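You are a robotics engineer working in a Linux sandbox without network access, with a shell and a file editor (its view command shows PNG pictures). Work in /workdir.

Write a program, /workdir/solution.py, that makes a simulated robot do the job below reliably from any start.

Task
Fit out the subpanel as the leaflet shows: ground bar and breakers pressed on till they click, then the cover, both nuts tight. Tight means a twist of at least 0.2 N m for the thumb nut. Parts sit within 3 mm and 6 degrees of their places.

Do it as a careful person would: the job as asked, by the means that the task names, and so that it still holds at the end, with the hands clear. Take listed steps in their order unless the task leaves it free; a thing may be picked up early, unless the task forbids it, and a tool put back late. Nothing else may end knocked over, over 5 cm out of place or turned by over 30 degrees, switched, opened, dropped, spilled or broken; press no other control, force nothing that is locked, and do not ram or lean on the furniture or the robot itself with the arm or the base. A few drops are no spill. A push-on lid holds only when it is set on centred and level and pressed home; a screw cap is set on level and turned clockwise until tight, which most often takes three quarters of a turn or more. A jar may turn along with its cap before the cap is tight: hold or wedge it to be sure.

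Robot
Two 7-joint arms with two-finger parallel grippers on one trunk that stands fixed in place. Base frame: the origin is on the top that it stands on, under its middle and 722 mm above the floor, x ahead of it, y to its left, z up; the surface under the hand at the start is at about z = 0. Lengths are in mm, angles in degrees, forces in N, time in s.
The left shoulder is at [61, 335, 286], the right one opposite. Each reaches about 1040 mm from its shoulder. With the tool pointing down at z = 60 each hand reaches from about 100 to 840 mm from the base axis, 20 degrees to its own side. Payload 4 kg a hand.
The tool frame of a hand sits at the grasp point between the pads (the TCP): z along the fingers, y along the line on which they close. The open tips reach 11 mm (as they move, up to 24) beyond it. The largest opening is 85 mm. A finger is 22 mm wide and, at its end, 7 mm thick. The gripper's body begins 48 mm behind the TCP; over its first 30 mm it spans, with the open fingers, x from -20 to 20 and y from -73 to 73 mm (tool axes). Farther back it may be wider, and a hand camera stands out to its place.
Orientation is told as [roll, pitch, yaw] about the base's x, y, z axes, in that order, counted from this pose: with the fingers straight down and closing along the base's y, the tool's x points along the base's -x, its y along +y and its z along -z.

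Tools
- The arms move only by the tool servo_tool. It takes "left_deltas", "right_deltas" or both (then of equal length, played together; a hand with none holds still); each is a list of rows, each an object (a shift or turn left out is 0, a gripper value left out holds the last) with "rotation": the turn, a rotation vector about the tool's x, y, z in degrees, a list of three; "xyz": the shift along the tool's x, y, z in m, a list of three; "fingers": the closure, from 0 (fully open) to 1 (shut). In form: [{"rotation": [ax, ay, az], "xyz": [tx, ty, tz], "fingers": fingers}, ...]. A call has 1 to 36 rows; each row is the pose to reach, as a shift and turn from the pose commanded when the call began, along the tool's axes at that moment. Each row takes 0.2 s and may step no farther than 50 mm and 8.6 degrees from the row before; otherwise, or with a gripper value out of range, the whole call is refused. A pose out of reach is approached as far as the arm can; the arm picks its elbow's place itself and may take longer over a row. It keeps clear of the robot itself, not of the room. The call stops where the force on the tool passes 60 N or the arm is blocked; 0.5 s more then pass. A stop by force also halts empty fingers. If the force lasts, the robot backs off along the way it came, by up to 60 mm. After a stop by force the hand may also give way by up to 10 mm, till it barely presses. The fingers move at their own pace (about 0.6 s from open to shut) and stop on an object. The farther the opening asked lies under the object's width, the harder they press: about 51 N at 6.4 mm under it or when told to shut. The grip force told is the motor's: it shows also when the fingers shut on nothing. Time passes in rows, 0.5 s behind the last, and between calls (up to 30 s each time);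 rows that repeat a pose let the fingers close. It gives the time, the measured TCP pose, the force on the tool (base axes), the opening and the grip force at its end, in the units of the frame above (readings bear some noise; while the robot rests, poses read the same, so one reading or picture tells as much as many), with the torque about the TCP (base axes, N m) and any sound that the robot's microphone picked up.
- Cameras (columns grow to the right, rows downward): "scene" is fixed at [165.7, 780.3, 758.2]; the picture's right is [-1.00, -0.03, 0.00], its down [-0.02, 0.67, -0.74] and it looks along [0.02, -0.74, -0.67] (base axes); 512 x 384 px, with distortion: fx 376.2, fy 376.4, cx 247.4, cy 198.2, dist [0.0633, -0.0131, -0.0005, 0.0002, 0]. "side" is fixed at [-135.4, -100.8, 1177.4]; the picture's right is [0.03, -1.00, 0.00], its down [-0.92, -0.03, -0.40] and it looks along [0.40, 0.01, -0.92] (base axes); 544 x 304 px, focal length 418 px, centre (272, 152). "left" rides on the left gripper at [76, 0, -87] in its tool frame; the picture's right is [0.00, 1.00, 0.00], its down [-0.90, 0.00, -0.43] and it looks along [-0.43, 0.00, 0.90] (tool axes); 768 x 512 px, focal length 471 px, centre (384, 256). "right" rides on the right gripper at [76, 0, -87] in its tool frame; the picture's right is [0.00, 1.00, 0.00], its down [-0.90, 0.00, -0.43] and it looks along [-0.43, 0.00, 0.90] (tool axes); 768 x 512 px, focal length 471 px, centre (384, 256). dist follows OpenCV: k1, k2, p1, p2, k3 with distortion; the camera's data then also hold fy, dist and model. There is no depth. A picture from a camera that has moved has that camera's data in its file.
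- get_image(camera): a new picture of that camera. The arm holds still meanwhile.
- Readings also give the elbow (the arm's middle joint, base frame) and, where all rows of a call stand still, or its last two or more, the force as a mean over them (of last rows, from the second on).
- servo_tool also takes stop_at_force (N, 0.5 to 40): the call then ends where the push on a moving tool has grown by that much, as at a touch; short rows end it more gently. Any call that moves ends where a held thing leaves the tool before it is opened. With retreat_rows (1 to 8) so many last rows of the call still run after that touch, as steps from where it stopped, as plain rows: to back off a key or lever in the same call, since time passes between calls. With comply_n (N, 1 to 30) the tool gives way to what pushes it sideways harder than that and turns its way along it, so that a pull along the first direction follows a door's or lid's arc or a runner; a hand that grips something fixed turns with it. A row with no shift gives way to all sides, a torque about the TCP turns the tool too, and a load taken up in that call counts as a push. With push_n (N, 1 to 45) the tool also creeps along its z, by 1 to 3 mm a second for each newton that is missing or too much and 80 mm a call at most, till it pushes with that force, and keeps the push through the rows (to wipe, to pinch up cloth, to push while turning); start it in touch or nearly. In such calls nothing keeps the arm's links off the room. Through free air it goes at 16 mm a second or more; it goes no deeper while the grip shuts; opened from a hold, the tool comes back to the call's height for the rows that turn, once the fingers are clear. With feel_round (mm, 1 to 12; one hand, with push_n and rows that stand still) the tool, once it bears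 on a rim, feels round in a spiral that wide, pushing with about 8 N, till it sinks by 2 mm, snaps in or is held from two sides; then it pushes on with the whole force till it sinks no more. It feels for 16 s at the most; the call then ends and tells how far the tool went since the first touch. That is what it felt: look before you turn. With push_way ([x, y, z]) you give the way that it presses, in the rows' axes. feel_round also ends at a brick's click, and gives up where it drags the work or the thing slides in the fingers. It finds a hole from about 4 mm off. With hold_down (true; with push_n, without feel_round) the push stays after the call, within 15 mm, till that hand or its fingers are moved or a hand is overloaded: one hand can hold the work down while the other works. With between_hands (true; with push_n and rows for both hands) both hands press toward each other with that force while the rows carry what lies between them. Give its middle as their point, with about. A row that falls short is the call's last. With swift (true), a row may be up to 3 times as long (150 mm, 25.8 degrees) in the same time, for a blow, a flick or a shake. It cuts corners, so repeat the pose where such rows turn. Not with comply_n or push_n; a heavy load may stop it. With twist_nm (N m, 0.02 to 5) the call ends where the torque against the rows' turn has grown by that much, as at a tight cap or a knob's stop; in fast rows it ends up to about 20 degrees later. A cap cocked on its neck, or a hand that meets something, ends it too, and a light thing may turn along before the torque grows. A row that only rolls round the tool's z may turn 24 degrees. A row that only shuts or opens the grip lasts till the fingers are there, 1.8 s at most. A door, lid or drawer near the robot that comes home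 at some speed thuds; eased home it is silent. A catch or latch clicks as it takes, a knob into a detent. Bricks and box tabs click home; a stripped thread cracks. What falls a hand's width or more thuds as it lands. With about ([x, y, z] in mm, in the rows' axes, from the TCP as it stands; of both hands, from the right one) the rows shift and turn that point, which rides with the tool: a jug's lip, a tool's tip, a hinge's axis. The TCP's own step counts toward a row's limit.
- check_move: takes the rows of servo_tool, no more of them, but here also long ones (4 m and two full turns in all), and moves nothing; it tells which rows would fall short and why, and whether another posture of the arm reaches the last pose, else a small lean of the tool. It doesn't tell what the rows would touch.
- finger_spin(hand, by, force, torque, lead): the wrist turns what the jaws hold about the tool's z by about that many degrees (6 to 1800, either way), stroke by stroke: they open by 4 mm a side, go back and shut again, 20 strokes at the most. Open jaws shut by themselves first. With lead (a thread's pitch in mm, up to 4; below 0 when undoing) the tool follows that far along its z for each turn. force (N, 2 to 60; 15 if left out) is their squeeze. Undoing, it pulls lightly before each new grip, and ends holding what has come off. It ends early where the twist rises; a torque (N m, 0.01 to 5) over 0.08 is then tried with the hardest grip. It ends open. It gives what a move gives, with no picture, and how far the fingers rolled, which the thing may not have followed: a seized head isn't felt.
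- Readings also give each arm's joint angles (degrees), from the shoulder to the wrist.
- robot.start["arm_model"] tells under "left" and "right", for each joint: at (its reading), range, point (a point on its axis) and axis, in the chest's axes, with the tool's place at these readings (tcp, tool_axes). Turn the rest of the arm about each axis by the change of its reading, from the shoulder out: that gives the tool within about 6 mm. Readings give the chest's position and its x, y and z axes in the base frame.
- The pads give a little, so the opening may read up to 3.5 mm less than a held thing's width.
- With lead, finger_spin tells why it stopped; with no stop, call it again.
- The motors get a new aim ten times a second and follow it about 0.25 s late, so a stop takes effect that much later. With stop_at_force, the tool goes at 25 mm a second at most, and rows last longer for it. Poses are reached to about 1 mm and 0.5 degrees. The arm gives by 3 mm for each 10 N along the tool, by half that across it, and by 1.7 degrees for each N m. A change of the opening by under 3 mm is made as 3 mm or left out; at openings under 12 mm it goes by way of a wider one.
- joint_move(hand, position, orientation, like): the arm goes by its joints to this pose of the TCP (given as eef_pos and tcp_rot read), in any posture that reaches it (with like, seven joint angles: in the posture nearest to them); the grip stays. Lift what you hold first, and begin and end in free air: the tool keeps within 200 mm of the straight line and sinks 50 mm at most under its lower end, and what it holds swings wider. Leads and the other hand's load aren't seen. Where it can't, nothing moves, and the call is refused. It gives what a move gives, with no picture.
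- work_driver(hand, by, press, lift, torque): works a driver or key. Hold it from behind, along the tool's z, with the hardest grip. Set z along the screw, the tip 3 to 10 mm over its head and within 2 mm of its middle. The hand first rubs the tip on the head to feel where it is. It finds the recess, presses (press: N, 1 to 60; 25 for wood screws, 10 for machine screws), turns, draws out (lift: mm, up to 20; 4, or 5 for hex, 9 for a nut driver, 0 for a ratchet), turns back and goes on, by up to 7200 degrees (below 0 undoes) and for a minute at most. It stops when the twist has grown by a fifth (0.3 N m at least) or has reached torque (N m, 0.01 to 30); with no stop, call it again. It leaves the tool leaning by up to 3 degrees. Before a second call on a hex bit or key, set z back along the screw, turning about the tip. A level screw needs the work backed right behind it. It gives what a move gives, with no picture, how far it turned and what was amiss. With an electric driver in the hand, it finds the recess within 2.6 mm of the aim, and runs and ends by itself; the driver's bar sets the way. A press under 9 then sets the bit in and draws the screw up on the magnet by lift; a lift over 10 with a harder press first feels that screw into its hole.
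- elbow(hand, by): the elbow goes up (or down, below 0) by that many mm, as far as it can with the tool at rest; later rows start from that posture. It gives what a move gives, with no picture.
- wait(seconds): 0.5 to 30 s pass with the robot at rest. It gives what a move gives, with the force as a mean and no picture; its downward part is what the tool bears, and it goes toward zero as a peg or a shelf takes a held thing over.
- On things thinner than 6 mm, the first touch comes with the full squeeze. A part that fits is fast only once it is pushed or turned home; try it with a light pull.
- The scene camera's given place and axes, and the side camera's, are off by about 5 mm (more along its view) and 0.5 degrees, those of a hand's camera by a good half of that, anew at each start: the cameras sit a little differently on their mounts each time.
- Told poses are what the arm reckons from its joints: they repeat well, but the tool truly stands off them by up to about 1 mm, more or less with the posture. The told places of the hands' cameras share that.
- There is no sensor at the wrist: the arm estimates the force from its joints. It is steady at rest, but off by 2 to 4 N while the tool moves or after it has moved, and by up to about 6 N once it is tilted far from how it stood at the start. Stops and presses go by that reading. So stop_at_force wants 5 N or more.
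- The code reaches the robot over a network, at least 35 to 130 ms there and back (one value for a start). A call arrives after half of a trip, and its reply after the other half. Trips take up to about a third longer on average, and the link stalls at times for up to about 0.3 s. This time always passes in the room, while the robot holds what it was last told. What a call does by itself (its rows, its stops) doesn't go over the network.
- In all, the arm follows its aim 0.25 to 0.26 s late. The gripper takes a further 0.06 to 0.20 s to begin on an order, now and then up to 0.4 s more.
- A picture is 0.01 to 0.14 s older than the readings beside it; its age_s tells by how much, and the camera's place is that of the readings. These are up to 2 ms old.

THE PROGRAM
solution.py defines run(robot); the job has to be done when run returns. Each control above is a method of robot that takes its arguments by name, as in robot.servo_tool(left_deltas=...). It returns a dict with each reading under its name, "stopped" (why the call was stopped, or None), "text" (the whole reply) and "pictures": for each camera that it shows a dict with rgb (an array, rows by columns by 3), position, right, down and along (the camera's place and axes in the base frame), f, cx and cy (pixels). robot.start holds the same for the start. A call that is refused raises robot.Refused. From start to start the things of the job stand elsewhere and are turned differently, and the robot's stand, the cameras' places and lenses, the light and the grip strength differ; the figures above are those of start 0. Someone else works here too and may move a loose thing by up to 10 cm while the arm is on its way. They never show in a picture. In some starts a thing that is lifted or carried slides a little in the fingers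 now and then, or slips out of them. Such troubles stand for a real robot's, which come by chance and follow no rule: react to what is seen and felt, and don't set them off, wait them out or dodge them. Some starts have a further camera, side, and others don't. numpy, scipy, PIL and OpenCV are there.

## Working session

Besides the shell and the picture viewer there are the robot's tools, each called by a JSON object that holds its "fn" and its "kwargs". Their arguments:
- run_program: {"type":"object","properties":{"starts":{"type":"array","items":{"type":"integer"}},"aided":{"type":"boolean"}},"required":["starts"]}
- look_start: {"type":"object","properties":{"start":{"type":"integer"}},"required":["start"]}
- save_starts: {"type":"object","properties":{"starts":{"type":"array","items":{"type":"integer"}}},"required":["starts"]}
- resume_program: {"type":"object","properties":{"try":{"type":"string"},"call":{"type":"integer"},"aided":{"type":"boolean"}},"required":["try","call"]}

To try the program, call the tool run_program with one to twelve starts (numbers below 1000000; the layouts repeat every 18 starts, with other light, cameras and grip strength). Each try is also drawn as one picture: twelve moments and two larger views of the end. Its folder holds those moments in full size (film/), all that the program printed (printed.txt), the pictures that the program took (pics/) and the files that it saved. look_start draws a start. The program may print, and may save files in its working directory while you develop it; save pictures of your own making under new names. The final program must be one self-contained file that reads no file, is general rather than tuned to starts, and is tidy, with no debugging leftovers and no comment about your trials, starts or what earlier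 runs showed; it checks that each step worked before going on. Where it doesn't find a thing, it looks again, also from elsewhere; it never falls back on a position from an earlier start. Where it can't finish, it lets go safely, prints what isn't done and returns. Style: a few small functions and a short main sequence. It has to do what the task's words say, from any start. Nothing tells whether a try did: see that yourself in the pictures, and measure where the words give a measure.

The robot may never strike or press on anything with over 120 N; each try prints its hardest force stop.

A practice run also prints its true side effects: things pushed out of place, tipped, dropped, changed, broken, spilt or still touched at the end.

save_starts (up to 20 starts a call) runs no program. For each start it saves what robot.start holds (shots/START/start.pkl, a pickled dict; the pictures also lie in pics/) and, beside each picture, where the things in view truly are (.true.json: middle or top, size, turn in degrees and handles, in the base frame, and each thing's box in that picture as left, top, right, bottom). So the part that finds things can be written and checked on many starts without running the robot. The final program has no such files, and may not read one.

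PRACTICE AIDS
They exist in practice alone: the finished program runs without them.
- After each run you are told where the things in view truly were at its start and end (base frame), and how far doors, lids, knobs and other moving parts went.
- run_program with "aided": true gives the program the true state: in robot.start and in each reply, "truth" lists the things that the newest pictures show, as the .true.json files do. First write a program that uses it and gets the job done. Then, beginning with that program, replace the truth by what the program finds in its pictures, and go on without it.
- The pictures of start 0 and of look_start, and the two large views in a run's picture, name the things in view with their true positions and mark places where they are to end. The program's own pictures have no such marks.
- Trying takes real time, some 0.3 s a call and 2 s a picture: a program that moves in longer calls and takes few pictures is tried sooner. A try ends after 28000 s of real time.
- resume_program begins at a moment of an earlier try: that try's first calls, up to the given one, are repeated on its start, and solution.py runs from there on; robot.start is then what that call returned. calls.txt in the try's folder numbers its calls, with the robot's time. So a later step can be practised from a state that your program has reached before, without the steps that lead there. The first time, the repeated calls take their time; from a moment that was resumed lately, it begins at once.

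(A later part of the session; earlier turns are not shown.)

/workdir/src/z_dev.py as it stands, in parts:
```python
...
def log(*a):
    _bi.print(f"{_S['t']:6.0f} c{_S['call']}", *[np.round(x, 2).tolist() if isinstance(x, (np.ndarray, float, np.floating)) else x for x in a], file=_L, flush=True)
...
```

{"fn": "run_program", "kwargs": {"starts": [0,3,12,8,19,28,38,41,50,60]}}

```text
start 0: the program ran to its end; ended at 286 s after 143 calls; force stops 0; side effects: wj ground is still touched; picture: runs/013_start0/film.png
truly, at the start (base frame, mm): panel cover middle [303.0, -480.0, 24.0], turned 26.0 degrees; forty amp breaker middle [394.0, 351.0, 25.0], turned 162.0 degrees; twenty amp breaker middle [270.0, -8.0, 37.0], turned 68.0 degrees; twenty amp breaker middle [134.0, 32.0, 12.0], turned 96.0 degrees; fifteen amp breaker middle [453.0, -34.0, 12.0], turned -130.0 degrees; twenty amp breaker middle [288.0, 377.0, 12.0], turned -79.0 degrees; fifteen amp breaker middle [134.0, 181.0, 12.0], turned 170.0 degrees; fifteen amp breaker middle [333.0, 146.0, 12.0], turned -135.0 degrees; ground bar middle [516.0, 103.0, 8.0], turned 116.0 degrees; thumb nut middle [531.0, 210.0, 9.0], turned -15.0 degrees; thumb nut middle [397.0, 245.0, 9.0], turned -66.0 degrees; subpanel leaflet middle [670.0, -195.0, 133.0], turned -94.0 degrees; batten rest middle [364.0, -507.0, 6.0], turned -63.0 degrees
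truly, at the end (base frame, mm): panel cover middle [303.0, -480.0, 24.0], turned 26.0 degrees; forty amp breaker middle [394.0, 351.0, 25.0], turned 162.0 degrees; twenty amp breaker middle [270.0, -8.0, 37.0], turned 68.0 degrees; twenty amp breaker middle [134.0, 32.0, 12.0], turned 96.0 degrees; fifteen amp breaker middle [453.0, -34.0, 12.0], turned -130.0 degrees; twenty amp breaker middle [288.0, 377.0, 12.0], turned -79.0 degrees; fifteen amp breaker middle [134.0, 181.0, 12.0], turned 170.0 degrees; fifteen amp breaker middle [333.0, 146.0, 12.0], turned -135.0 degrees; ground bar middle [532.0, -21.0, 347.0], turned 121.0 degrees; thumb nut middle [531.0, 210.0, 9.0], turned -15.0 degrees; thumb nut middle [397.0, 245.0, 9.0], turned -66.0 degrees; subpanel leaflet middle [670.0, -195.0, 133.0], turned -94.0 degrees
abort setbacks

start 3: the program ran to its end; ended at 709 s after 379 calls; force stops 0; side effects: wj breaker3 is still touched; picture: runs/013_start3/film.png
truly, at the start (base frame, mm): panel cover middle [318.0, -605.0, 21.0], turned 111.0 degrees; forty amp breaker middle [342.0, -53.0, 25.0], turned 137.0 degrees; twenty amp breaker middle [596.0, 36.0, 12.0], turned -62.0 degrees; twenty amp breaker middle [70.0, 108.0, 12.0], turned 163.0 degrees; fifteen amp breaker middle [470.0, -148.0, 12.0], turned -100.0 degrees; twenty amp breaker middle [91.0, -94.0, 12.0], turned 180.0 degrees; fifteen amp breaker middle [391.0, 87.0, 12.0], turned -105.0 degrees; fifteen amp breaker middle [240.0, 158.0, 12.0], turned -85.0 degrees; ground bar middle [241.0, 17.0, 8.0], turned 77.0 degrees; thumb nut middle [213.0, -102.0, 9.0], turned 123.0 degrees; thumb nut middle [462.0, -26.0, 9.0], turned -168.0 degrees; subpanel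 leaflet middle [669.0, -320.0, 133.0], turned -95.0 degrees; batten rest middle [327.0, -542.0, 6.0], turned -65.0 degrees
truly, at the end (base frame, mm): panel cover middle [318.0, -605.0, 21.0], turned 111.0 degrees; forty amp breaker middle [274.0, -204.0, 53.0], turned -90.0 degrees; twenty amp breaker middle [600.0, 31.0, 12.0], turned -95.0 degrees; twenty amp breaker middle [416.0, 8.0, 908.0], turned 175.0 degrees; fifteen amp breaker middle [470.0, -148.0, 12.0], turned -100.0 degrees; twenty amp breaker middle [274.0, -242.0, 53.0], turned -90.0 degrees; fifteen amp breaker middle [391.0, 87.0, 12.0], turned -105.0 degrees; fifteen amp breaker middle [240.0, 158.0, 12.0], turned -85.0 degrees; ground bar middle [350.0, -280.0, 20.0], turned 90.0 degrees; thumb nut middle [213.0, -102.0, 9.0], turned 123.0 degrees; thumb nut middle [462.0, -26.0, 9.0], turned -168.0 degrees
abort setbacks

start 12: the program ran to its end; ended at 1100 s after 550 calls; force stops 0; side effects: wj breaker6 is still touched; picture: runs/013_start12/film.png
truly, at the start (base frame, mm): panel cover middle [283.0, -515.0, 22.0], turned -28.0 degrees; forty amp breaker middle [346.0, 332.0, 25.0], turned 7.0 degrees; twenty amp breaker middle [150.0, 170.0, 12.0], turned 159.0 degrees; twenty amp breaker middle [169.0, -128.0, 37.0], turned -2.0 degrees; fifteen amp breaker middle [472.0, 81.0, 12.0], turned -51.0 degrees; twenty amp breaker middle [324.0, 151.0, 12.0], turned -60.0 degrees; fifteen amp breaker middle [263.0, 85.0, 37.0], turned -96.0 degrees; fifteen amp breaker middle [172.0, 357.0, 12.0], turned 175.0 degrees; ground bar middle [519.0, 295.0, 8.0], turned -136.0 degrees; thumb nut middle [348.0, 421.0, 9.0], turned 133.0 degrees; thumb nut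 middle [227.0, 262.0, 9.0], turned 174.0 degrees; subpanel leaflet middle [660.0, -117.0, 133.0], turned -95.0 degrees; batten rest middle [285.0, -416.0, 6.0], turned -87.0 degrees
truly, at the end (base frame, mm): panel cover middle [283.0, -515.0, 22.0], turned -28.0 degrees; forty amp breaker middle [274.0, -4.0, 53.0], turned -90.0 degrees; twenty amp breaker middle [274.0, -118.0, 53.0], turned -89.0 degrees; twenty amp breaker middle [274.0, -42.0, 53.0], turned -89.0 degrees; fifteen amp breaker middle [472.0, 81.0, 12.0], turned -51.0 degrees; twenty amp breaker middle [274.0, -67.0, 53.0], turned -89.0 degrees; fifteen amp breaker middle [276.0, -90.0, 146.0], turned -90.0 degrees; fifteen amp breaker middle [172.0, 357.0, 12.0], turned 175.0 degrees; ground bar middle [350.0, -80.0, 20.0], turned -90.0 degrees; thumb nut middle [348.0, 421.0, 9.0], turned 133.0 degrees; thumb nut middle [227.0, 262.0, 9.0], turned 174.0 degrees; batten rest middle [285.0, -416.0, 6.0], turned -87.0 degrees; subpanel leaflet middle [660.0, -117.0, 133.0], turned -95.0 degrees
abort time

start 8: the program ran to its end; ended at 1100 s after 531 calls; force stops 0; side effects: none; picture: runs/013_start8/film.png
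truly, at the start (base frame, mm): panel cover middle [881.0, -68.0, 19.0], turned 3.0 degrees; forty amp breaker middle [183.0, -45.0, 25.0], turned -110.0 degrees; twenty amp breaker middle [118.0, -202.0, 12.0], turned 167.0 degrees; twenty amp breaker middle [406.0, -226.0, 12.0], turned -66.0 degrees; fifteen amp breaker middle [575.0, 152.0, 12.0], turned -109.0 degrees; twenty amp breaker middle [375.0, 65.0, 12.0], turned -83.0 degrees; fifteen amp breaker middle [112.0, 202.0, 12.0], turned -68.0 degrees; fifteen amp breaker middle [368.0, 340.0, 12.0], turned 90.0 degrees; ground bar middle [253.0, 99.0, 8.0], turned 159.0 degrees; thumb nut middle [98.0, 10.0, 9.0], turned -92.0 degrees; thumb nut middle [80.0, -117.0, 9.0], turned 165.0 degrees; subpanel leaflet middle [651.0, 336.0, 133.0], turned -4.0 degrees
truly, at the end (base frame, mm): panel cover middle [881.0, -68.0, 19.0], turned 3.0 degrees; forty amp breaker middle [504.0, -26.0, 53.0], turned 0.0 degrees; twenty amp breaker middle [567.0, -26.0, 53.0], turned 1.0 degrees; twenty amp breaker middle [542.0, -26.0, 53.0], turned 0.0 degrees; fifteen amp breaker middle [575.0, 152.0, 12.0], turned -109.0 degrees; twenty amp breaker middle [618.0, -26.0, 53.0], turned 0.0 degrees; fifteen amp breaker middle [112.0, 202.0, 12.0], turned -68.0 degrees; fifteen amp breaker middle [368.0, 340.0, 12.0], turned 90.0 degrees; ground bar middle [580.0, 50.0, 20.0], turned 180.0 degrees; thumb nut middle [98.0, 10.0, 9.0], turned -92.0 degrees; thumb nut middle [80.0, -117.0, 9.0], turned 165.0 degrees
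abort time

start 19: the program ran to its end; ended at 1100 s after 552 calls; force stops 0; side effects: none; picture: runs/013_start19/film.png
truly, at the start (base frame, mm): panel cover middle [217.0, -579.0, 20.0], turned 138.0 degrees; forty amp breaker middle [145.0, 196.0, 25.0], turned 20.0 degrees; twenty amp breaker middle [241.0, 304.0, 12.0], turned 161.0 degrees; twenty amp breaker middle [360.0, 67.0, 12.0], turned 95.0 degrees; fifteen amp breaker middle [133.0, -16.0, 12.0], turned -83.0 degrees; twenty amp breaker middle [231.0, 27.0, 12.0], turned 89.0 degrees; fifteen amp breaker middle [331.0, 179.0, 12.0], turned 146.0 degrees; fifteen amp breaker middle [477.0, 180.0, 12.0], turned -32.0 degrees; ground bar middle [400.0, 313.0, 8.0], turned -176.0 degrees; thumb nut middle [562.0, -32.0, 9.0], turned 75.0 degrees; thumb nut middle [429.0, -29.0, 9.0], turned -22.0 degrees; subpanel leaflet middle [546.0, -290.0, 133.0], turned -80.0 degrees
truly, at the end (base frame, mm): panel cover middle [217.0, -579.0, 20.0], turned 138.0 degrees; forty amp breaker middle [274.0, -104.0, 53.0], turned -90.0 degrees; twenty amp breaker middle [274.0, -142.0, 53.0], turned -89.0 degrees; twenty amp breaker middle [274.0, -218.0, 53.0], turned -89.0 degrees; fifteen amp breaker middle [133.0, -16.0, 12.0], turned -83.0 degrees; twenty amp breaker middle [274.0, -167.0, 53.0], turned -89.0 degrees; fifteen amp breaker middle [327.0, 90.0, 37.0], turned 0.0 degrees; fifteen amp breaker middle [477.0, 180.0, 12.0], turned -32.0 degrees; ground bar middle [400.0, 313.0, 8.0], turned -176.0 degrees; thumb nut middle [562.0, -32.0, 9.0], turned 75.0 degrees; thumb nut middle [429.0, -29.0, 9.0], turned -22.0 degrees; subpanel leaflet middle [546.0, -290.0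, 133.0], turned -80.0 degrees
abort time

start 28: the program ran to its end; ended at 1102 s after 504 calls; force stops 0; side effects: wj breaker3 is still touched; picture: runs/013_start28/film.png
truly, at the start (base frame, mm): panel cover middle [486.0, -492.0, 24.0], turned -95.0 degrees; forty amp breaker middle [-36.0, 166.0, 25.0], turned 164.0 degrees; twenty amp breaker middle [305.0, 202.0, 12.0], turned -137.0 degrees; twenty amp breaker middle [181.0, 114.0, 12.0], turned -70.0 degrees; fifteen amp breaker middle [134.0, -15.0, 12.0], turned -166.0 degrees; twenty amp breaker middle [428.0, -64.0, 12.0], turned 72.0 degrees; fifteen amp breaker middle [106.0, 208.0, 12.0], turned -17.0 degrees; fifteen amp breaker middle [-81.0, -115.0, 12.0], turned -25.0 degrees; ground bar middle [318.0, 64.0, 8.0], turned -31.0 degrees; thumb nut middle [267.0, 1.0, 9.0], turned -61.0 degrees; thumb nut middle [130.0, -166.0, 9.0], turned 159.0 degrees; batten rest middle [502.0, -457.0, 6.0], turned -53.0 degrees; subpanel leaflet middle [650.0, 10.0, 133.0], turned -47.0 degrees
truly, at the end (base frame, mm): panel cover middle [486.0, -492.0, 24.0], turned -95.0 degrees; forty amp breaker middle [267.0, -162.0, 53.0], turned -45.0 degrees; twenty amp breaker middle [294.0, -189.0, 53.0], turned -44.0 degrees; twenty amp breaker middle [267.0, 48.0, 476.0], turned 1.0 degrees; fifteen amp breaker middle [134.0, -15.0, 12.0], turned -166.0 degrees; twenty amp breaker middle [361.0, -261.0, 41.0], turned 45.0 degrees; fifteen amp breaker middle [106.0, 208.0, 12.0], turned -17.0 degrees; fifteen amp breaker middle [-81.0, -115.0, 12.0], turned -25.0 degrees; ground bar middle [318.0, 64.0, 8.0], turned -31.0 degrees; thumb nut middle [267.0, 1.0, 9.0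], turned -61.0 degrees; thumb nut middle [130.0, -166.0, 9.0], turned 159.0 degrees
abort time

start 38: the program ran to its end; ended at 794 s after 296 calls; force stops 0; side effects: none; picture: runs/013_start38/film.png
truly, at the start (base frame, mm): panel cover middle [323.0, -477.0, 20.0], turned -75.0 degrees; forty amp breaker middle [496.0, 195.0, 25.0], turned 152.0 degrees; twenty amp breaker middle [286.0, 340.0, 12.0], turned -135.0 degrees; twenty amp breaker middle [429.0, 355.0, 12.0], turned 121.0 degrees; fifteen amp breaker middle [22.0, 109.0, 12.0], turned 8.0 degrees; twenty amp breaker middle [383.0, 7.0, 12.0], turned -90.0 degrees; fifteen amp breaker middle [387.0, 168.0, 12.0], turned 35.0 degrees; fifteen amp breaker middle [19.0, 217.0, 12.0], turned 81.0 degrees; ground bar middle [426.0, -118.0, 8.0], turned -32.0 degrees; thumb nut middle [116.0, 105.0, 9.0], turned 18.0 degrees; thumb nut middle [450.0, 67.0, 9.0], turned 160.0 degrees; subpanel leaflet middle [617.0, -196.0, 133.0], turned -85.0 degrees; batten rest middle [334.0, -449.0, 6.0], turned -96.0 degrees
truly, at the end (base frame, mm): 
abort setbacks

start 41: the program ran to its end; ended at 544 s after 277 calls; force stops 0; side effects: wj nut1 is still touched; picture: runs/013_start41/film.png
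truly, at the start (base frame, mm): panel cover middle [314.0, -499.0, 23.0], turned -176.0 degrees; forty amp breaker middle [157.0, 207.0, 25.0], turned 45.0 degrees; twenty amp breaker middle [524.0, 130.0, 12.0], turned 4.0 degrees; twenty amp breaker middle [381.0, 181.0, 12.0], turned 82.0 degrees; fifteen amp breaker middle [184.0, 61.0, 12.0], turned 117.0 degrees; twenty amp breaker middle [454.0, 2.0, 12.0], turned 159.0 degrees; fifteen amp breaker middle [313.0, 62.0, 12.0], turned -44.0 degrees; fifteen amp breaker middle [363.0, 301.0, 12.0], turned -34.0 degrees; ground bar middle [575.0, 246.0, 8.0], turned 158.0 degrees; thumb nut middle [191.0, 340.0, 9.0], turned 146.0 degrees; thumb nut middle [291.0, 161.0, 9.0], turned -36.0 degrees; subpanel leaflet middle [647.0, -232.0, 133.0], turned -91.0 degrees; batten rest middle [374.0, -449.0, 6.0], turned -78.0 degrees
truly, at the end (base frame, mm): panel cover middle [300.0, -180.0, 78.0], turned -90.0 degrees; forty amp breaker middle [157.0, 207.0, 25.0], turned 45.0 degrees; twenty amp breaker middle [524.0, 130.0, 12.0], turned 4.0 degrees; twenty amp breaker middle [381.0, 181.0, 12.0], turned 82.0 degrees; fifteen amp breaker middle [184.0, 61.0, 12.0], turned 117.0 degrees; twenty amp breaker middle [454.0, 2.0, 12.0], turned 159.0 degrees; fifteen amp breaker middle [313.0, 62.0, 12.0], turned -44.0 degrees; fifteen amp breaker middle [363.0, 301.0, 12.0], turned -34.0 degrees; ground bar middle [575.0, 246.0, 8.0], turned 158.0 degrees; thumb nut middle [140.0, -785.0, 284.0], turned -107.0 degrees; thumb nut middle [300.0, -51.0, 83.0], turned -116.0 degrees
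abort setbacks

start 50: the program ran to its end; ended at 191 s after 88 calls; force stops 0; side effects: none; picture: runs/013_start50/film.png
truly, at the start (base frame, mm): panel cover middle [882.0, -202.0, 24.0], turned -82.0 degrees; forty amp breaker middle [422.0, -279.0, 25.0], turned -115.0 degrees; twenty amp breaker middle [288.0, -277.0, 12.0], turned -101.0 degrees; twenty amp breaker middle [684.0, 102.0, 12.0], turned 173.0 degrees; fifteen amp breaker middle [280.0, 59.0, 12.0], turned 11.0 degrees; twenty amp breaker middle [126.0, -68.0, 12.0], turned 153.0 degrees; fifteen amp breaker middle [432.0, -29.0, 12.0], turned 123.0 degrees; fifteen amp breaker middle [237.0, 186.0, 12.0], turned -60.0 degrees; ground bar middle [428.0, 82.0, 8.0], turned 180.0 degrees; thumb nut middle [445.0, -190.0, 9.0], turned -95.0 degrees; thumb nut middle [357.0, -147.0, 9.0], turned 118.0 degrees; subpanel leaflet middle [680.0, 298.0, 133.0], turned -7.0 degrees
truly, at the end (base frame, mm): panel cover middle [882.0, -202.0, 24.0], turned -82.0 degrees; forty amp breaker middle [422.0, -279.0, 25.0], turned -115.0 degrees; twenty amp breaker middle [288.0, -277.0, 12.0], turned -101.0 degrees; twenty amp breaker middle [684.0, 102.0, 12.0], turned 173.0 degrees; fifteen amp breaker middle [280.0, 59.0, 12.0], turned 11.0 degrees; twenty amp breaker middle [126.0, -68.0, 12.0], turned 153.0 degrees; fifteen amp breaker middle [432.0, -29.0, 12.0], turned 123.0 degrees; fifteen amp breaker middle [237.0, 186.0, 12.0], turned -60.0 degrees; ground bar middle [428.0, 82.0, 8.0], turned 180.0 degrees; thumb nut middle [445.0, -190.0, 9.0], turned -95.0 degrees; thumb nut middle [357.0, -147.0, 9.0], turned 118.0 degrees; batten rest middle [917.0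, -95.0, 6.0], turned 4.0 degrees; subpanel leaflet middle [680.0, 298.0, 133.0], turned -7.0 degrees
abort setbacks

start 60: the program ran to its end; ended at 1102 s after 505 calls; force stops 0; side effects: wj breaker2 is still touched; picture: runs/013_start60/film.png
truly, at the start (base frame, mm): panel cover middle [321.0, -248.0, 21.0], turned -78.0 degrees; forty amp breaker middle [410.0, 658.0, 25.0], turned -90.0 degrees; twenty amp breaker middle [264.0, 644.0, 12.0], turned -6.0 degrees; twenty amp breaker middle [105.0, 441.0, 12.0], turned -162.0 degrees; fifteen amp breaker middle [153.0, 557.0, 12.0], turned -74.0 degrees; twenty amp breaker middle [406.0, 392.0, 12.0], turned 167.0 degrees; fifteen amp breaker middle [110.0, 217.0, 12.0], turned -9.0 degrees; fifteen amp breaker middle [584.0, 408.0, 12.0], turned 88.0 degrees; ground bar middle [462.0, 125.0, 8.0], turned 43.0 degrees; thumb nut middle [165.0, 296.0, 9.0], turned -122.0 degrees; thumb nut middle [343.0, 310.0, 9.0], turned -4.0 degrees; subpanel leaflet middle [646.0, 62.0, 133.0], turned -90.0 degrees; batten rest middle [369.0, -195.0, 6.0], turned -81.0 degrees
truly, at the end (base frame, mm): panel cover middle [321.0, -248.0, 21.0], turned -78.0 degrees; forty amp breaker middle [410.0, 658.0, 25.0], turned -90.0 degrees; twenty amp breaker middle [252.0, 361.0, 555.0], turned 119.0 degrees; twenty amp breaker middle [274.0, 133.0, 53.0], turned -90.0 degrees; fifteen amp breaker middle [153.0, 557.0, 12.0], turned -74.0 degrees; twenty amp breaker middle [274.0, 158.0, 53.0], turned -90.0 degrees; fifteen amp breaker middle [110.0, 217.0, 12.0], turned -9.0 degrees; fifteen amp breaker middle [584.0, 408.0, 12.0], turned 88.0 degrees; ground bar middle [462.0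, 125.0, 8.0], turned 43.0 degrees; thumb nut middle [165.0, 296.0, 9.0], turned -122.0 degrees; thumb nut middle [343.0, 310.0, 9.0], turned -4.0 degrees
abort time
```

```bash
cd /workdir; grep "PRINT\|ABORT\|REFUSED" runs/013_*/log.txt | sed 's/runs.013_start//;s/.log.txt//;s/PRINT Setback: //' | cut -c1-190
```

```text
0:   218 c94    REFUSED left joint_move was refused: it found no way there; nothing moved
0:   218 c95 joint_move was refused: it found no way there; nothing moved.
0:   271 c117    REFUSED left joint_move was refused: it found no way there; nothing moved
0:   271 c118 joint_move was refused: it found no way there; nothing moved.
0:   272 c119    REFUSED left joint_move was refused: it found no way there; nothing moved
0:   272 c120    REFUSED left joint_move was refused: it found no way there; nothing moved
0:   272 c121    REFUSED left joint_move was refused: it found no way there; nothing moved
0:   272 c122    REFUSED left joint_move was refused: it found no way there; nothing moved
0:   272 c123 joint_move was refused: it found no way there; nothing moved.
0:   272 c123    REFUSED left joint_move was refused: it found no way there; nothing moved
0:   272 c124    REFUSED left joint_move was refused: it found no way there; nothing moved
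0:   272 c125    REFUSED left joint_move was refused: it found no way there; nothing moved
0:   272 c126    REFUSED left joint_move was refused: it found no way there; nothing moved
0:   272 c127 joint_move was refused: it found no way there; nothing moved.
0:   272 c127    REFUSED left joint_move was refused: it found no way there; nothing moved
0:   272 c128    REFUSED left joint_move was refused: it found no way there; nothing moved
0:   272 c129    REFUSED left joint_move was refused: it found no way there; nothing moved
0:   272 c130    REFUSED left joint_move was refused: it found no way there; nothing moved
0:   272 c131 joint_move was refused: it found no way there; nothing moved.
0:   272 c131    REFUSED left joint_move was refused: it found no way there; nothing moved
0:   272 c132    REFUSED left joint_move was refused: it found no way there; nothing moved
0:   272 c133    REFUSED left joint_move was refused: it found no way there; nothing moved
0:   272 c134    REFUSED left joint_move was refused: it found no way there; nothing moved
0:   272 c135 joint_move was refused: it found no way there; nothing moved.
0:   272 c135    REFUSED left joint_move was refused: it found no way there; nothing moved
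0:   272 c136    REFUSED left joint_move was refused: it found no way there; nothing moved
0:   272 c137    REFUSED left joint_move was refused: it found no way there; nothing moved
0:   272 c138    REFUSED left joint_move was refused: it found no way there; nothing moved
0:   272 c139 joint_move was refused: it found no way there; nothing moved.
0:   272 c139    REFUSED left joint_move was refused: it found no way there; nothing moved
0:   272 c140    REFUSED left joint_move was refused: it found no way there; nothing moved
0:   272 c141    REFUSED left joint_move was refused: it found no way there; nothing moved
0:   272 c142    REFUSED left joint_move was refused: it found no way there; nothing moved
0:   272 c143 joint_move was refused: it found no way there; nothing moved.
0:   272 c143 ABORT setbacks
12:   287 c127 the ground bar sits askew in the fingers.
12:   329 c145 the ground bar sits askew in the fingers.
12:   367 c162 the ground bar sits askew in the fingers.
12:   550 c241 no ground bar is to be seen.
12:   799 c369 the right hand did not arrive: stopped in row 22 (right hand): the force on the tool changed by as much as was asked; the commanded pose now lies on the row's line, as far alo
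12:   805 c373 the 20 A breaker does not lie as expected.
12:  1100 c550 ABORT time
19:   421 c206 the 20 A breaker does not go into its place.
19:   954 c480 the 15 A breaker does not go into its place.
19:  1051 c532 the 15 A breaker does not go into its place.
19:  1100 c552 ABORT time
28:   219 c95    REFUSED right joint_move was refused: it found no way there; nothing moved
28:   219 c96 joint_move was refused: it found no way there; nothing moved.
28:   578 c269 the left arm was stopped: stopped (left hand): the held thing left the tool; the commanded pose is now the measured one.
28:   691 c318 the right arm was stopped: stopped (right hand): the held thing left the tool; the commanded pose is now the measured one.
28:   879 c401    REFUSED left joint_move was refused: it found no way there; nothing moved
28:  1005 c455    REFUSED left joint_move was refused: it found no way there; nothing moved
28:  1005 c456 joint_move was refused: it found no way there; nothing moved.
28:  1006 c457    REFUSED left joint_move was refused: it found no way there; nothing moved
28:  1006 c458    REFUSED left joint_move was refused: it found no way there; nothing moved
28:  1006 c459    REFUSED left joint_move was refused: it found no way there; nothing moved
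28:  1038 c473    REFUSED right joint_move was refused: it found no way there; nothing moved
28:  1102 c504 ABORT time
3:   413 c195 something is in the way on the bench.
3:   666 c335    REFUSED left joint_move was refused: it found no way there; nothing moved
3:   666 c336 joint_move was refused: it found no way there; nothing moved.
3:   666 c336    REFUSED left joint_move was refused: it found no way there; nothing moved
3:   666 c337    REFUSED left joint_move was refused: it found no way there; nothing moved
3:   666 c338    REFUSED left joint_move was refused: it found no way there; nothing moved
3:   695 c352    REFUSED left joint_move was refused: it found no way there; nothing moved
3:   695 c353 joint_move was refused: it found no way there; nothing moved.
3:   697 c354    REFUSED left joint_move was refused: it found no way there; nothing moved
3:   700 c356    REFUSED left joint_move was refused: it found no way there; nothing moved
3:   700 c357    REFUSED left joint_move was refused: it found no way there; nothing moved
3:   702 c359    REFUSED left joint_move was refused: it found no way there; nothing moved
3:   702 c360 joint_move was refused: it found no way there; nothing moved.
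3:   702 c360    REFUSED left joint_move was refused: it found no way there; nothing moved
3:   702 c361    REFUSED left joint_move was refused: it found no way there; nothing moved
3:   702 c362    REFUSED left joint_move was refused: it found no way there; nothing moved
3:   704 c364    REFUSED left joint_move was refused: it found no way there; nothing moved
3:   704 c365 joint_move was refused: it found no way there; nothing moved.
3:   704 c365    REFUSED left joint_move was refused: it found no way there; nothing moved
3:   704 c366    REFUSED left joint_move was refused: it found no way there; nothing moved
3:   704 c367    REFUSED left joint_move was refused: it found no way there; nothing moved
3:   706 c369    REFUSED left joint_move was refused: it found no way there; nothing moved
3:   706 c370 joint_move was refused: it found no way there; nothing moved.
3:   706 c370    REFUSED left joint_move was refused: it found no way there; nothing moved
3:   706 c371    REFUSED left joint_move was refused: it found no way there; nothing moved
3:   706 c372    REFUSED left joint_move was refused: it found no way there; nothing moved
3:   708 c374    REFUSED left joint_move was refused: it found no way there; nothing moved
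3:   708 c375 joint_move was refused: it found no way there; nothing moved.
3:   708 c375    REFUSED left joint_move was refused: it found no way there; nothing moved
3:   708 c376    REFUSED left joint_move was refused: it found no way there; nothing moved
3:   708 c377    REFUSED left joint_move was refused: it found no way there; nothing moved
3:   708 c378    REFUSED left joint_move was refused: it found no way there; nothing moved
3:   708 c379 joint_move was refused: it found no way there; nothing moved.
3:   708 c379 ABORT setbacks
38:   265 c114 the fingers missed the thumb nut.
38:   276 c120 the thumb nut does not lie as expected.
38:   534 c185 the thumb nut did not come tight: the twist at the wrist rose to the torque asked for.
38:   560 c198 the thumb nut slipped out.
38:   794 c296 no thumb nut can be reached.
38:   794 c296 no thumb nut can be reached.
38:   794 c296 no thumb nut can be reached.
38:   794 c296 no thumb nut can be reached.
38:   794 c296 ABORT setbacks
41:   300 c154 the thumb nut does not go into its place.
41:   397 c214 the thumb nut does not go into its place.
41:   544 c277 no thumb nut can be reached.
41:   544 c277 no thumb nut can be reached.
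41:   544 c277 no thumb nut can be reached.
41:   544 c277 no thumb nut can be reached.
41:   544 c277 no thumb nut can be reached.
41:   544 c277 no thumb nut can be reached.
41:   544 c277 ABORT setbacks
50:   190 c88 no cover can be reached.
50:   190 c88 no cover can be reached.
50:   190 c88 no cover can be reached.
50:   190 c88 no cover can be reached.
50:   190 c88 no cover can be reached.
50:   190 c88 no cover can be reached.
50:   190 c88 no cover can be reached.
50:   190 c88 no cover can be reached.
50:   190 c88 ABORT setbacks
60:   426 c211 the 20 A breaker does not go into its place.
60:   571 c281 the left arm was stopped: stopped (left hand): the held thing left the tool; the commanded pose is now the measured one.
60:   640 c307 something is in the way on the bench.
60:   692 c327    REFUSED left joint_move was refused: it found no way there; nothing moved
60:   788 c372 no 20 A breaker is to be seen.
60:   835 c389    REFUSED left joint_move was refused: it found no way there; nothing moved
60:   932 c434 no 20 A breaker is to be seen.
60:   979 c451    REFUSED left joint_move was refused: it found no way there; nothing moved
60:  1076 c496 no 20 A breaker is to be seen.
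60:  1102 c505 ABORT time
8:   286 c119 the ground bar does not lie as expected.
8:   558 c259 the left arm was stopped: stopped (left hand): the held thing left the tool; the commanded pose is now the measured one.
8:   949 c454 the left hand did not arrive: stopped in row 5 (left hand): the held thing left the tool; the commanded pose is now the measured one.
8:  1100 c531 ABORT time
```

```bash
cd /workdir && cat > lg.sh <<'E'
# lg.sh RUN_START FROM TO : log lines by call number
awk -v a=$2 -v b=$3 '{c=substr($2,2)+0; if(c>=a&&c<=b)print}' runs/$1/log.txt | sed "s/{'stop_at_force': /{/; s/the force on the tool changed by as much as was asked.*got/FORCE/; s/; the commanded pose is now the measured one//; s/, / /g; s/  */ /g" | cut -c1-${4:-170}
E
sh lg.sh 013_start0 77 118; ls runs/013_start0
```

```text
 152 c77 joint r [290.9 -97.7 208.3 -13.1 -11.5 -107.7] F [-0.5 0.2 -1.8] w 85.0 
 155 c78 joint r [297.7 -89.0 237.1 8.5 -14.2 -152.1] F [-1.2 1.4 -2.3] w 85.0 
 159 c79 joint r [307.3 -74.0 273.8 18.3 6.4 166.5] F [-1.5 -0.3 -1.3] w 85.0 
 162 c80 joint r [313.7 -53.7 319.4 0.0 25.6 119.9] F [-0.8 -0.6 -1.5] w 85.0 
 162 c81 pic 17 right
 165 c82 joint r [261.4 -222.3 173.4 16.5 24.6 156.8] F [-0.5 0.0 -2.2] w 85.0 
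 165 c83 pic 18 right
 165 c83 CALIB right [300.0 -179.5 -0.6 0.1 0.0 -90.0] mount [-3.58 -2.04 0.83 -0.03 -0.12 0.03] 0.97 4
 165 c83 seen NEW 20 A 0.71 [133. 33. 12.]; NEW 15 A 0.66 [133. 182. 12.];
 165 c83 seen NEW cove 0.82 [ 303. -479. 24.];
 165 c83 seen cove 0.80 d1.0;
 165 c83 seen NEW 15 A 0.78 [453. -33. 12.];
 165 c83 seen 20 A 0.65 d1.9; 15 A 0.78 d0.5; NEW grou 0.86 [516. 103. 8.]; NEW 15 A 0.75 [333. 147. 12.]; NEW thum 0.87 [531. 210. 9.];
 165 c83 seen 20 A 0.84 d2.0; 15 A 0.75 d2.0;
 165 c83 seen NEW 20 A 0.71 [288. 376. 12.];
 165 c83 seen 20 A 0.88 d0.2; NEW 40 A 0.75 [394. 350. 25.]; NEW thum 0.87 [397. 244. 9.];
 165 c83 seen 15 A 0.68 d1.6; grou 0.88 d1.7; 15 A 0.59 d1.5; thum 0.83 d1.2;
 165 c83 seen 20 A 0.81 d1.7; 15 A 0.69 d1.2; 15 A 0.73 d0.2; grou 0.85 d0.1; 15 A 0.83 d0.4; thum 0.88 d0.3; 20 A 0.68 d1.0; 40 A 0.72 d1.3; thum 0.85 d1.1;
 165 c83 seen cove 0.79 d1.5;
 165 c83 seen 20 A 0.55 d1.8; 15 A 0.65 d1.5; grou 0.76 d2.2; 15 A 0.69 d1.6;
 165 c83 seen NEW 20 A 0.67 [270. -8. 37.];
 165 c83 seen cove 0.65 d2.2; 15 A 0.76 d1.4;
 165 c83 seen
 165 c83 seen 20 A 0.70 d0.8; 15 A 0.65 d2.1; 15 A 0.67 d0.6; 20 A 0.63 d0.7; 15 A 0.77 d1.0;
 165 c83 seen 20 A 0.73 d0.2;
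 165 c83 seen cove 0.79 d1.7; 15 A 0.61 d0.5;
 165 c83 PLAN ground bar left w32 lean 45/45 cost 424 [500.8 96.8 7.6 90.0 0.0 115.8] -> [480.0 105.8 60.0 90.0 -90.0 0.0] cpu 3
 197 c84 joint r [325.3 -262.7 366.9 -5.6 14.8 100.6] F [-0.2 -0.7 -1.1] w 85.0 
 200 c85 joint r [228.3 -328.6 578.3 -18.7 -7.5 69.1] F [-0.5 -1.1 -2.5] w 85.0 
 201 c86 servo l [229.4 328.8 578.0 18.7 6.8 -109.5] F [0.2 -0.5 0.9] w 48.3 
 204 c87 joint l [420.3 136.2 399.4 27.9 -33.9 -124.5] F [1.2 2.2 -0.1] w 48.3 
 207 c88 joint l [486.7 161.3 131.8 -0.2 -45.0 -64.0] F [1.1 -2.1 1.3] w 48.3 
 207 c89 pic 19 left
 207 c89 seen grou 0.84 d3.8; 15 A 0.76 d3.1;
 209 c90 servo l [488.8 157.8 132.4 0.0 -44.8 -64.2] F [0.6 1.9 2.0] w 48.3 
 214 c91 servo l [507.9 117.6 26.8 -0.0 -44.9 -64.2] F [2.3 0.4 0.2] w 48.3 {10} 
 215 c92 servo l [508.0 117.7 26.9 0.0 -44.8 -64.2] F [2.7 1.1 1.8] w 32.1 
 218 c93 servo l [507.3 118.0 132.5 -0.1 -44.8 -64.1] F [2.6 0.1 -0.1] w 32.1 
 218 c94 pic 20 left
 218 c94 HELD grou met 0.5 moved [0.8 -0.5 -3.4 -3.1 0.3 2.9]
 218 c94 REFUSED left joint_move was refused: it found no way there; nothing moved
 218 c95 PRINT Setback: joint_move was refused: it found no way there; nothing moved.
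 221 c96 joint l [510.1 104.3 151.0 37.8 -30.3 -126.8] F [1.3 0.6 -0.6] w 32.1 
 224 c97 joint l [504.8 96.9 165.3 47.7 1.3 -168.0] F [1.9 1.6 -0.2] w 32.1 
 227 c98 joint l [494.6 97.9 175.2 36.5 32.0 150.3] F [1.6 1.3 1.4] w 32.1 
 230 c99 joint l [481.3 107.8 181.7 0.0 44.9 88.3] F [1.6 0.9 0.0] w 32.1 
 231 c100 servo l [481.3 107.7 181.4 0.1 44.9 88.4] F [1.5 0.9 -0.1] w 32.1 
 239 c101 servo l [481.4 107.3 77.4 0.2 45.0 88.4] F [0.5 1.7 1.2] w 32.1 {8} stopped in row 36 (left hand): FORCE 
 239 c101 LOWER grou gap 0.82 off [0.8 -0.2 -0.2 0.1 0.1 0.2]
 240 c102 servo l [481.4 107.3 77.4 0.1 45.0 88.4] F [0.5 1.5 1.0] w 32.1 
 241 c103 servo l [481.4 107.3 77.4 0.2 45.0 88.4] F [0.7 1.7 0.8] w 48.1 
 244 c104 servo l [482.6 151.7 181.5 0.1 45.0 88.4] F [1.2 2.2 0.4] w 48.1 
 246 c105 joint l [511.3 117.1 349.4 0.0 25.5 60.1] F [0.0 -0.1 -1.9] w 48.1 
 246 c106 pic 21 left
 246 c106 seen 15 A 0.60 d1.5; 15 A 0.70 d1.0; thum 0.87 d0.7; 20 A 0.68 d1.0; 15 A 0.66 d3.7; NEW grou 0.81 [481. 88. 60.];
 246 c106 PLAN ground bar left w12 lean 45/45 cost 235 [496.5 88.0 60.0 -179.1 90.0 0.0] -> [480.0 90.0 0.0 0.0 0.0 -135.0] cpu 1
 250 c107 servo l [511.2 117.1 349.2 0.0 25.5 60.1] F [0.0 -0.1 -1.8] w 28.1 
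 253 c108 joint l [503.0 -88.8 299.2 -3.2 40.2 91.2] F [0.1 2.7 -0.1] w 28.1 
 256 c109 joint l [469.2 -106.2 229.8 9.8 42.3 142.2] F [1.8 -0.2 2.0] w 28.1 
 259 c110 joint l [411.8 90.2 183.3 0.1 45.0 179.2] F [1.9 -1.0 1.5] w 28.1 
 259 c111 pic 22 left
 259 c111 seen thum 0.88 d0.3; 15 A 0.55 d0.8; grou 0.72 d0.4;
 260 c112 servo l [412.1 88.9 183.2 0.1 45.0 179.7] F [1.3 -0.5 0.9] w 28.1 
 266 c113 servo l [456.6 88.9 77.5 0.0 45.0 179.7] F [1.2 1.3 1.4] w 28.1 {10} 
 267 c114 servo l [456.6 88.9 77.7 0.1 45.0 179.7] F [1.2 1.2 2.1] w 11.9 
 269 c115 servo l [457.1 88.8 183.3 0.1 44.9 179.7] F [2.1 -0.5 -1.2] w 11.9 
 269 c116 pic 23 left
 269 c116 HELD grou met 0.78 moved [0.5 0.1 2.3 -0.1 2.0 -0.0]
 271 c117 joint l [487.6 26.6 268.4 16.8 50.7 -169.6] F [3.1 1.6 0.9] w 11.9 
 271 c117 REFUSED left joint_move was refused: it found no way there; nothing moved
 271 c118 PRINT Setback: joint_move was refused: it found no way there; nothing moved.
calls.txt
film
film.png
log.txt
pics
printed.txt
solution.py
st001.pkl
st002.pkl
st003.pkl
st004.pkl
st005.pkl
st006.pkl
st007.pkl
st008.pkl
st009.pkl
st010.pkl
st011.pkl
st012.pkl
st013.pkl
st014.pkl
st015.pkl
st016.pkl
st017.pkl
st018.pkl
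st019.pkl
st020.pkl
st021.pkl
st022.pkl
st023.pkl
```

```bash
cd /workdir && sh lg.sh 013_start3 328 362 130; echo; sh lg.sh 013_start28 90 99 130; sh lg.sh 013_start28 397 403 130; sh lg.sh 013_start28 449 462 130
```

```text
 653 c328 joint l [661.1 70.8 352.9 -35.9 56.1 95.2] F [-2.4 2.1 -0.3] w 85.0 
 655 c329 joint l [573.4 72.6 126.4 -0.3 45.2 122.1] F [-1.1 1.9 0.5] w 85.0 
 655 c330 pic 45 left
 655 c330 seen 15 A 0.47 d0.7; thum 0.73 d0.5; 20 A 0.61 d1.2;
 657 c331 servo l [573.7 73.5 127.3 -0.3 44.7 121.6] F [-0.7 0.6 0.2] w 85.0 
 662 c332 servo l [596.9 35.5 21.7 -0.2 44.7 121.6] F [-0.3 1.7 0.2] w 85.0 {10} 
 664 c333 servo l [597.5 35.3 22.9 -0.3 45.0 121.5] F [-2.3 0.7 2.0] w 71.9 
 666 c334 servo l [596.6 35.8 126.7 -0.1 45.0 121.7] F [-1.2 1.3 -2.2] w 71.9 
 666 c335 pic 46 left
 666 c335 HELD 20 A met 0.69 moved [0.0 -1.3 0.6 0.4 -0.4 -0.3]
 666 c335 REFUSED left joint_move was refused: it found no way there; nothing moved
 666 c336 PRINT Setback: joint_move was refused: it found no way there; nothing moved.
 666 c336 REFUSED left joint_move was refused: it found no way there; nothing moved
 666 c337 REFUSED left joint_move was refused: it found no way there; nothing moved
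 666 c338 REFUSED left joint_move was refused: it found no way there; nothing moved
 666 c339 PLAN 20 A breaker left w72 lean 60/30 cost 287 [33.5 115.3 12.0 167.5 -90.0 0.0] -> [420.0 240.0 0.0 0.0 0.0 45.0] cpu 1
 669 c340 servo l [596.7 35.6 127.1 -0.1 45.1 121.7] F [-1.0 1.5 -1.9] w 85.0 ['heard: thud']
 671 c341 joint l [662.9 19.4 282.8 -30.4 50.9 94.6] F [-2.6 1.6 -0.3] w 85.0 
 674 c342 joint l [465.2 -25.1 191.0 -31.2 30.7 35.1] F [0.1 0.6 0.7] w 85.0 
 676 c343 joint l [281.1 122.8 150.4 -12.6 37.3 -10.5] F [2.1 -0.4 0.3] w 85.0 
 678 c344 joint l [125.7 94.7 125.8 -0.2 60.1 -12.8] F [2.0 0.5 1.3] w 85.0 
 678 c345 pic 47 left
 678 c345 seen 20 A 0.64 d1.2;
 679 c346 servo l [126.0 95.2 125.9 -0.4 60.0 -13.4] F [1.4 0.6 1.1] w 85.0 
 685 c347 servo l [73.1 107.5 20.5 -0.3 60.1 -13.2] F [2.0 0.4 1.9] w 85.0 {10} 
 686 c348 servo l [73.1 107.5 20.4 -0.3 60.1 -13.3] F [1.2 0.5 2.1] w 71.9 
 689 c349 servo l [72.9 108.0 125.3 -0.3 60.0 -13.3] F [0.1 -0.3 0.6] w 71.9 
 689 c350 pic 48 left
 689 c350 HELD 20 A met 0.61 moved [-0.1 -0.3 0.2 -0.1 -0.9 -0.4]
 691 c351 joint l [288.4 72.5 189.4 -6.8 36.9 20.6] F [-0.9 0.4 0.2] w 71.9 
 695 c352 joint l [644.3 49.0 351.2 -55.1 23.4 67.9] F [-0.8 0.2 -2.3] w 71.9 
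 695 c352 REFUSED left joint_move was refused: it found no way there; nothing moved
 695 c353 PRINT Setback: joint_move was refused: it found no way there; nothing moved.
 697 c354 joint l [602.5 6.5 606.7 -81.2 23.6 50.0] F [-1.9 0.6 -2.5] w 71.9 
 697 c354 REFUSED left joint_move was refused: it found no way there; nothing moved
 700 c356 joint l [511.2 3.2 781.6 -98.6 18.8 37.5] F [-1.8 1.8 -2.0] w 71.9 
 700 c356 REFUSED left joint_move was refused: it found no way there; nothing moved
 700 c357 REFUSED left joint_move was refused: it found no way there; nothing moved
 702 c359 joint l [470.8 42.3 869.0 -112.7 28.6 30.3] F [-2.4 1.9 -3.0] w 71.9 
 702 c359 REFUSED left joint_move was refused: it found no way there; nothing moved
 702 c360 PRINT Setback: joint_move was refused: it found no way there; nothing moved.
 702 c360 REFUSED left joint_move was refused: it found no way there; nothing moved
 702 c361 REFUSED left joint_move was refused: it found no way there; nothing moved
 702 c362 REFUSED left joint_move was refused: it found no way there; nothing moved

 208 c90 servo r [-38.8 166.4 138.3 -0.2 -45.1 169.6] F [0.9 0.3 -3.8] w 72.2 
 208 c91 pic 20 right
 208 c91 HELD 40 A met 0.61 moved [-1.9 -0.9 1.2 0.7 0.4 0.9]
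 211 c92 joint r [-42.7 162.0 346.0 -32.0 -43.4 -173.8] F [-0.9 1.2 -3.8] w 72.2 
 212 c93 joint r [-37.6 147.7 530.7 -58.2 -24.1 -147.1] F [0.2 0.8 -2.4] w 72.2 
 215 c94 joint r [345.9 34.7 544.3 -55.7 -20.2 161.8] F [-1.0 0.1 -2.8] w 72.2 
 219 c95 joint r [413.3 267.1 388.0 -56.2 24.3 178.3] F [-1.2 1.0 -2.1] w 72.2 
 219 c95 REFUSED right joint_move was refused: it found no way there; nothing moved
 219 c96 PRINT Setback: joint_move was refused: it found no way there; nothing moved.
 220 c97 joint r [409.9 266.0 520.0 -66.0 31.2 173.5] F [-0.9 0.6 -2.9] w 72.2 
 222 c98 joint r [355.4 230.9 655.8 -73.9 38.8 175.1] F [0.0 -0.1 -2.4] w 72.2 
 224 c99 joint r [476.4 131.1 615.0 -48.9 57.6 -175.8] F [-0.1 -0.1 -1.6] w 72.2 
 868 c397 joint l [323.7 331.0 444.6 -15.4 16.9 135.5] F [1.4 0.2 -2.8] w 0.0 
 871 c398 joint l [338.7 340.1 296.7 0.1 25.6 179.9] F [1.7 -0.4 -2.8] w 0.0 
 871 c399 pic 67 left
 871 c399 seen grou 0.88 d0.7; 20 A 0.73 d2.2;
 876 c400 joint l [381.4 343.3 355.0 -0.5 32.8 179.5] F [0.7 -1.2 -3.0] w 0.0 
 879 c401 joint l [262.9 382.8 314.3 -5.8 17.1 136.4] F [1.3 -0.2 -2.1] w 0.0 
 879 c401 REFUSED left joint_move was refused: it found no way there; nothing moved
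 881 c403 joint l [163.6 297.9 309.0 -0.1 10.5 119.9] F [3.7 2.5 -1.3] w 0.0 
 985 c449 pic 74 left
 985 c449 HELD 20 A met 0.73 moved [-0.1 1.1 0.1 -0.4 -0.7 0.4]
 990 c450 joint l [256.3 421.7 217.7 -25.5 8.4 67.9] F [1.9 0.2 -4.5] w 72.2 
 993 c451 joint l [431.3 255.4 437.6 -64.3 2.6 48.3] F [2.4 -1.3 -7.0] w 72.2 
 996 c452 joint l [332.2 49.3 739.3 -105.4 -5.7 20.4] F [2.6 -1.3 -5.5] w 72.2 
 999 c453 joint l [37.5 77.2 975.1 -146.0 -19.6 -9.3] F [2.8 -1.3 -2.8] w 72.2 
 1002 c454 joint l [341.5 -58.6 848.5 -125.2 22.5 9.3] F [3.0 -4.9 -4.2] w 72.2 
 1005 c455 joint l [487.9 -109.7 535.6 -72.9 35.4 52.8] F [1.1 -2.1 -4.8] w 72.2 
 1005 c455 REFUSED left joint_move was refused: it found no way there; nothing moved
 1005 c456 PRINT Setback: joint_move was refused: it found no way there; nothing moved.
 1006 c457 joint l [497.3 -89.0 613.4 -81.9 34.8 50.1] F [3.4 -1.6 -4.7] w 72.2 
 1006 c457 REFUSED left joint_move was refused: it found no way there; nothing moved
 1006 c458 REFUSED left joint_move was refused: it found no way there; nothing moved
 1006 c459 REFUSED left joint_move was refused: it found no way there; nothing moved
 1010 c461 joint l [542.9 133.2 606.5 -58.7 37.4 96.1] F [2.2 -4.3 -6.8] w 72.2 
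 1012 c462 joint l [428.0 286.8 585.8 -30.8 31.7 134.8] F [1.1 -2.3 -5.8] w 72.2 
```

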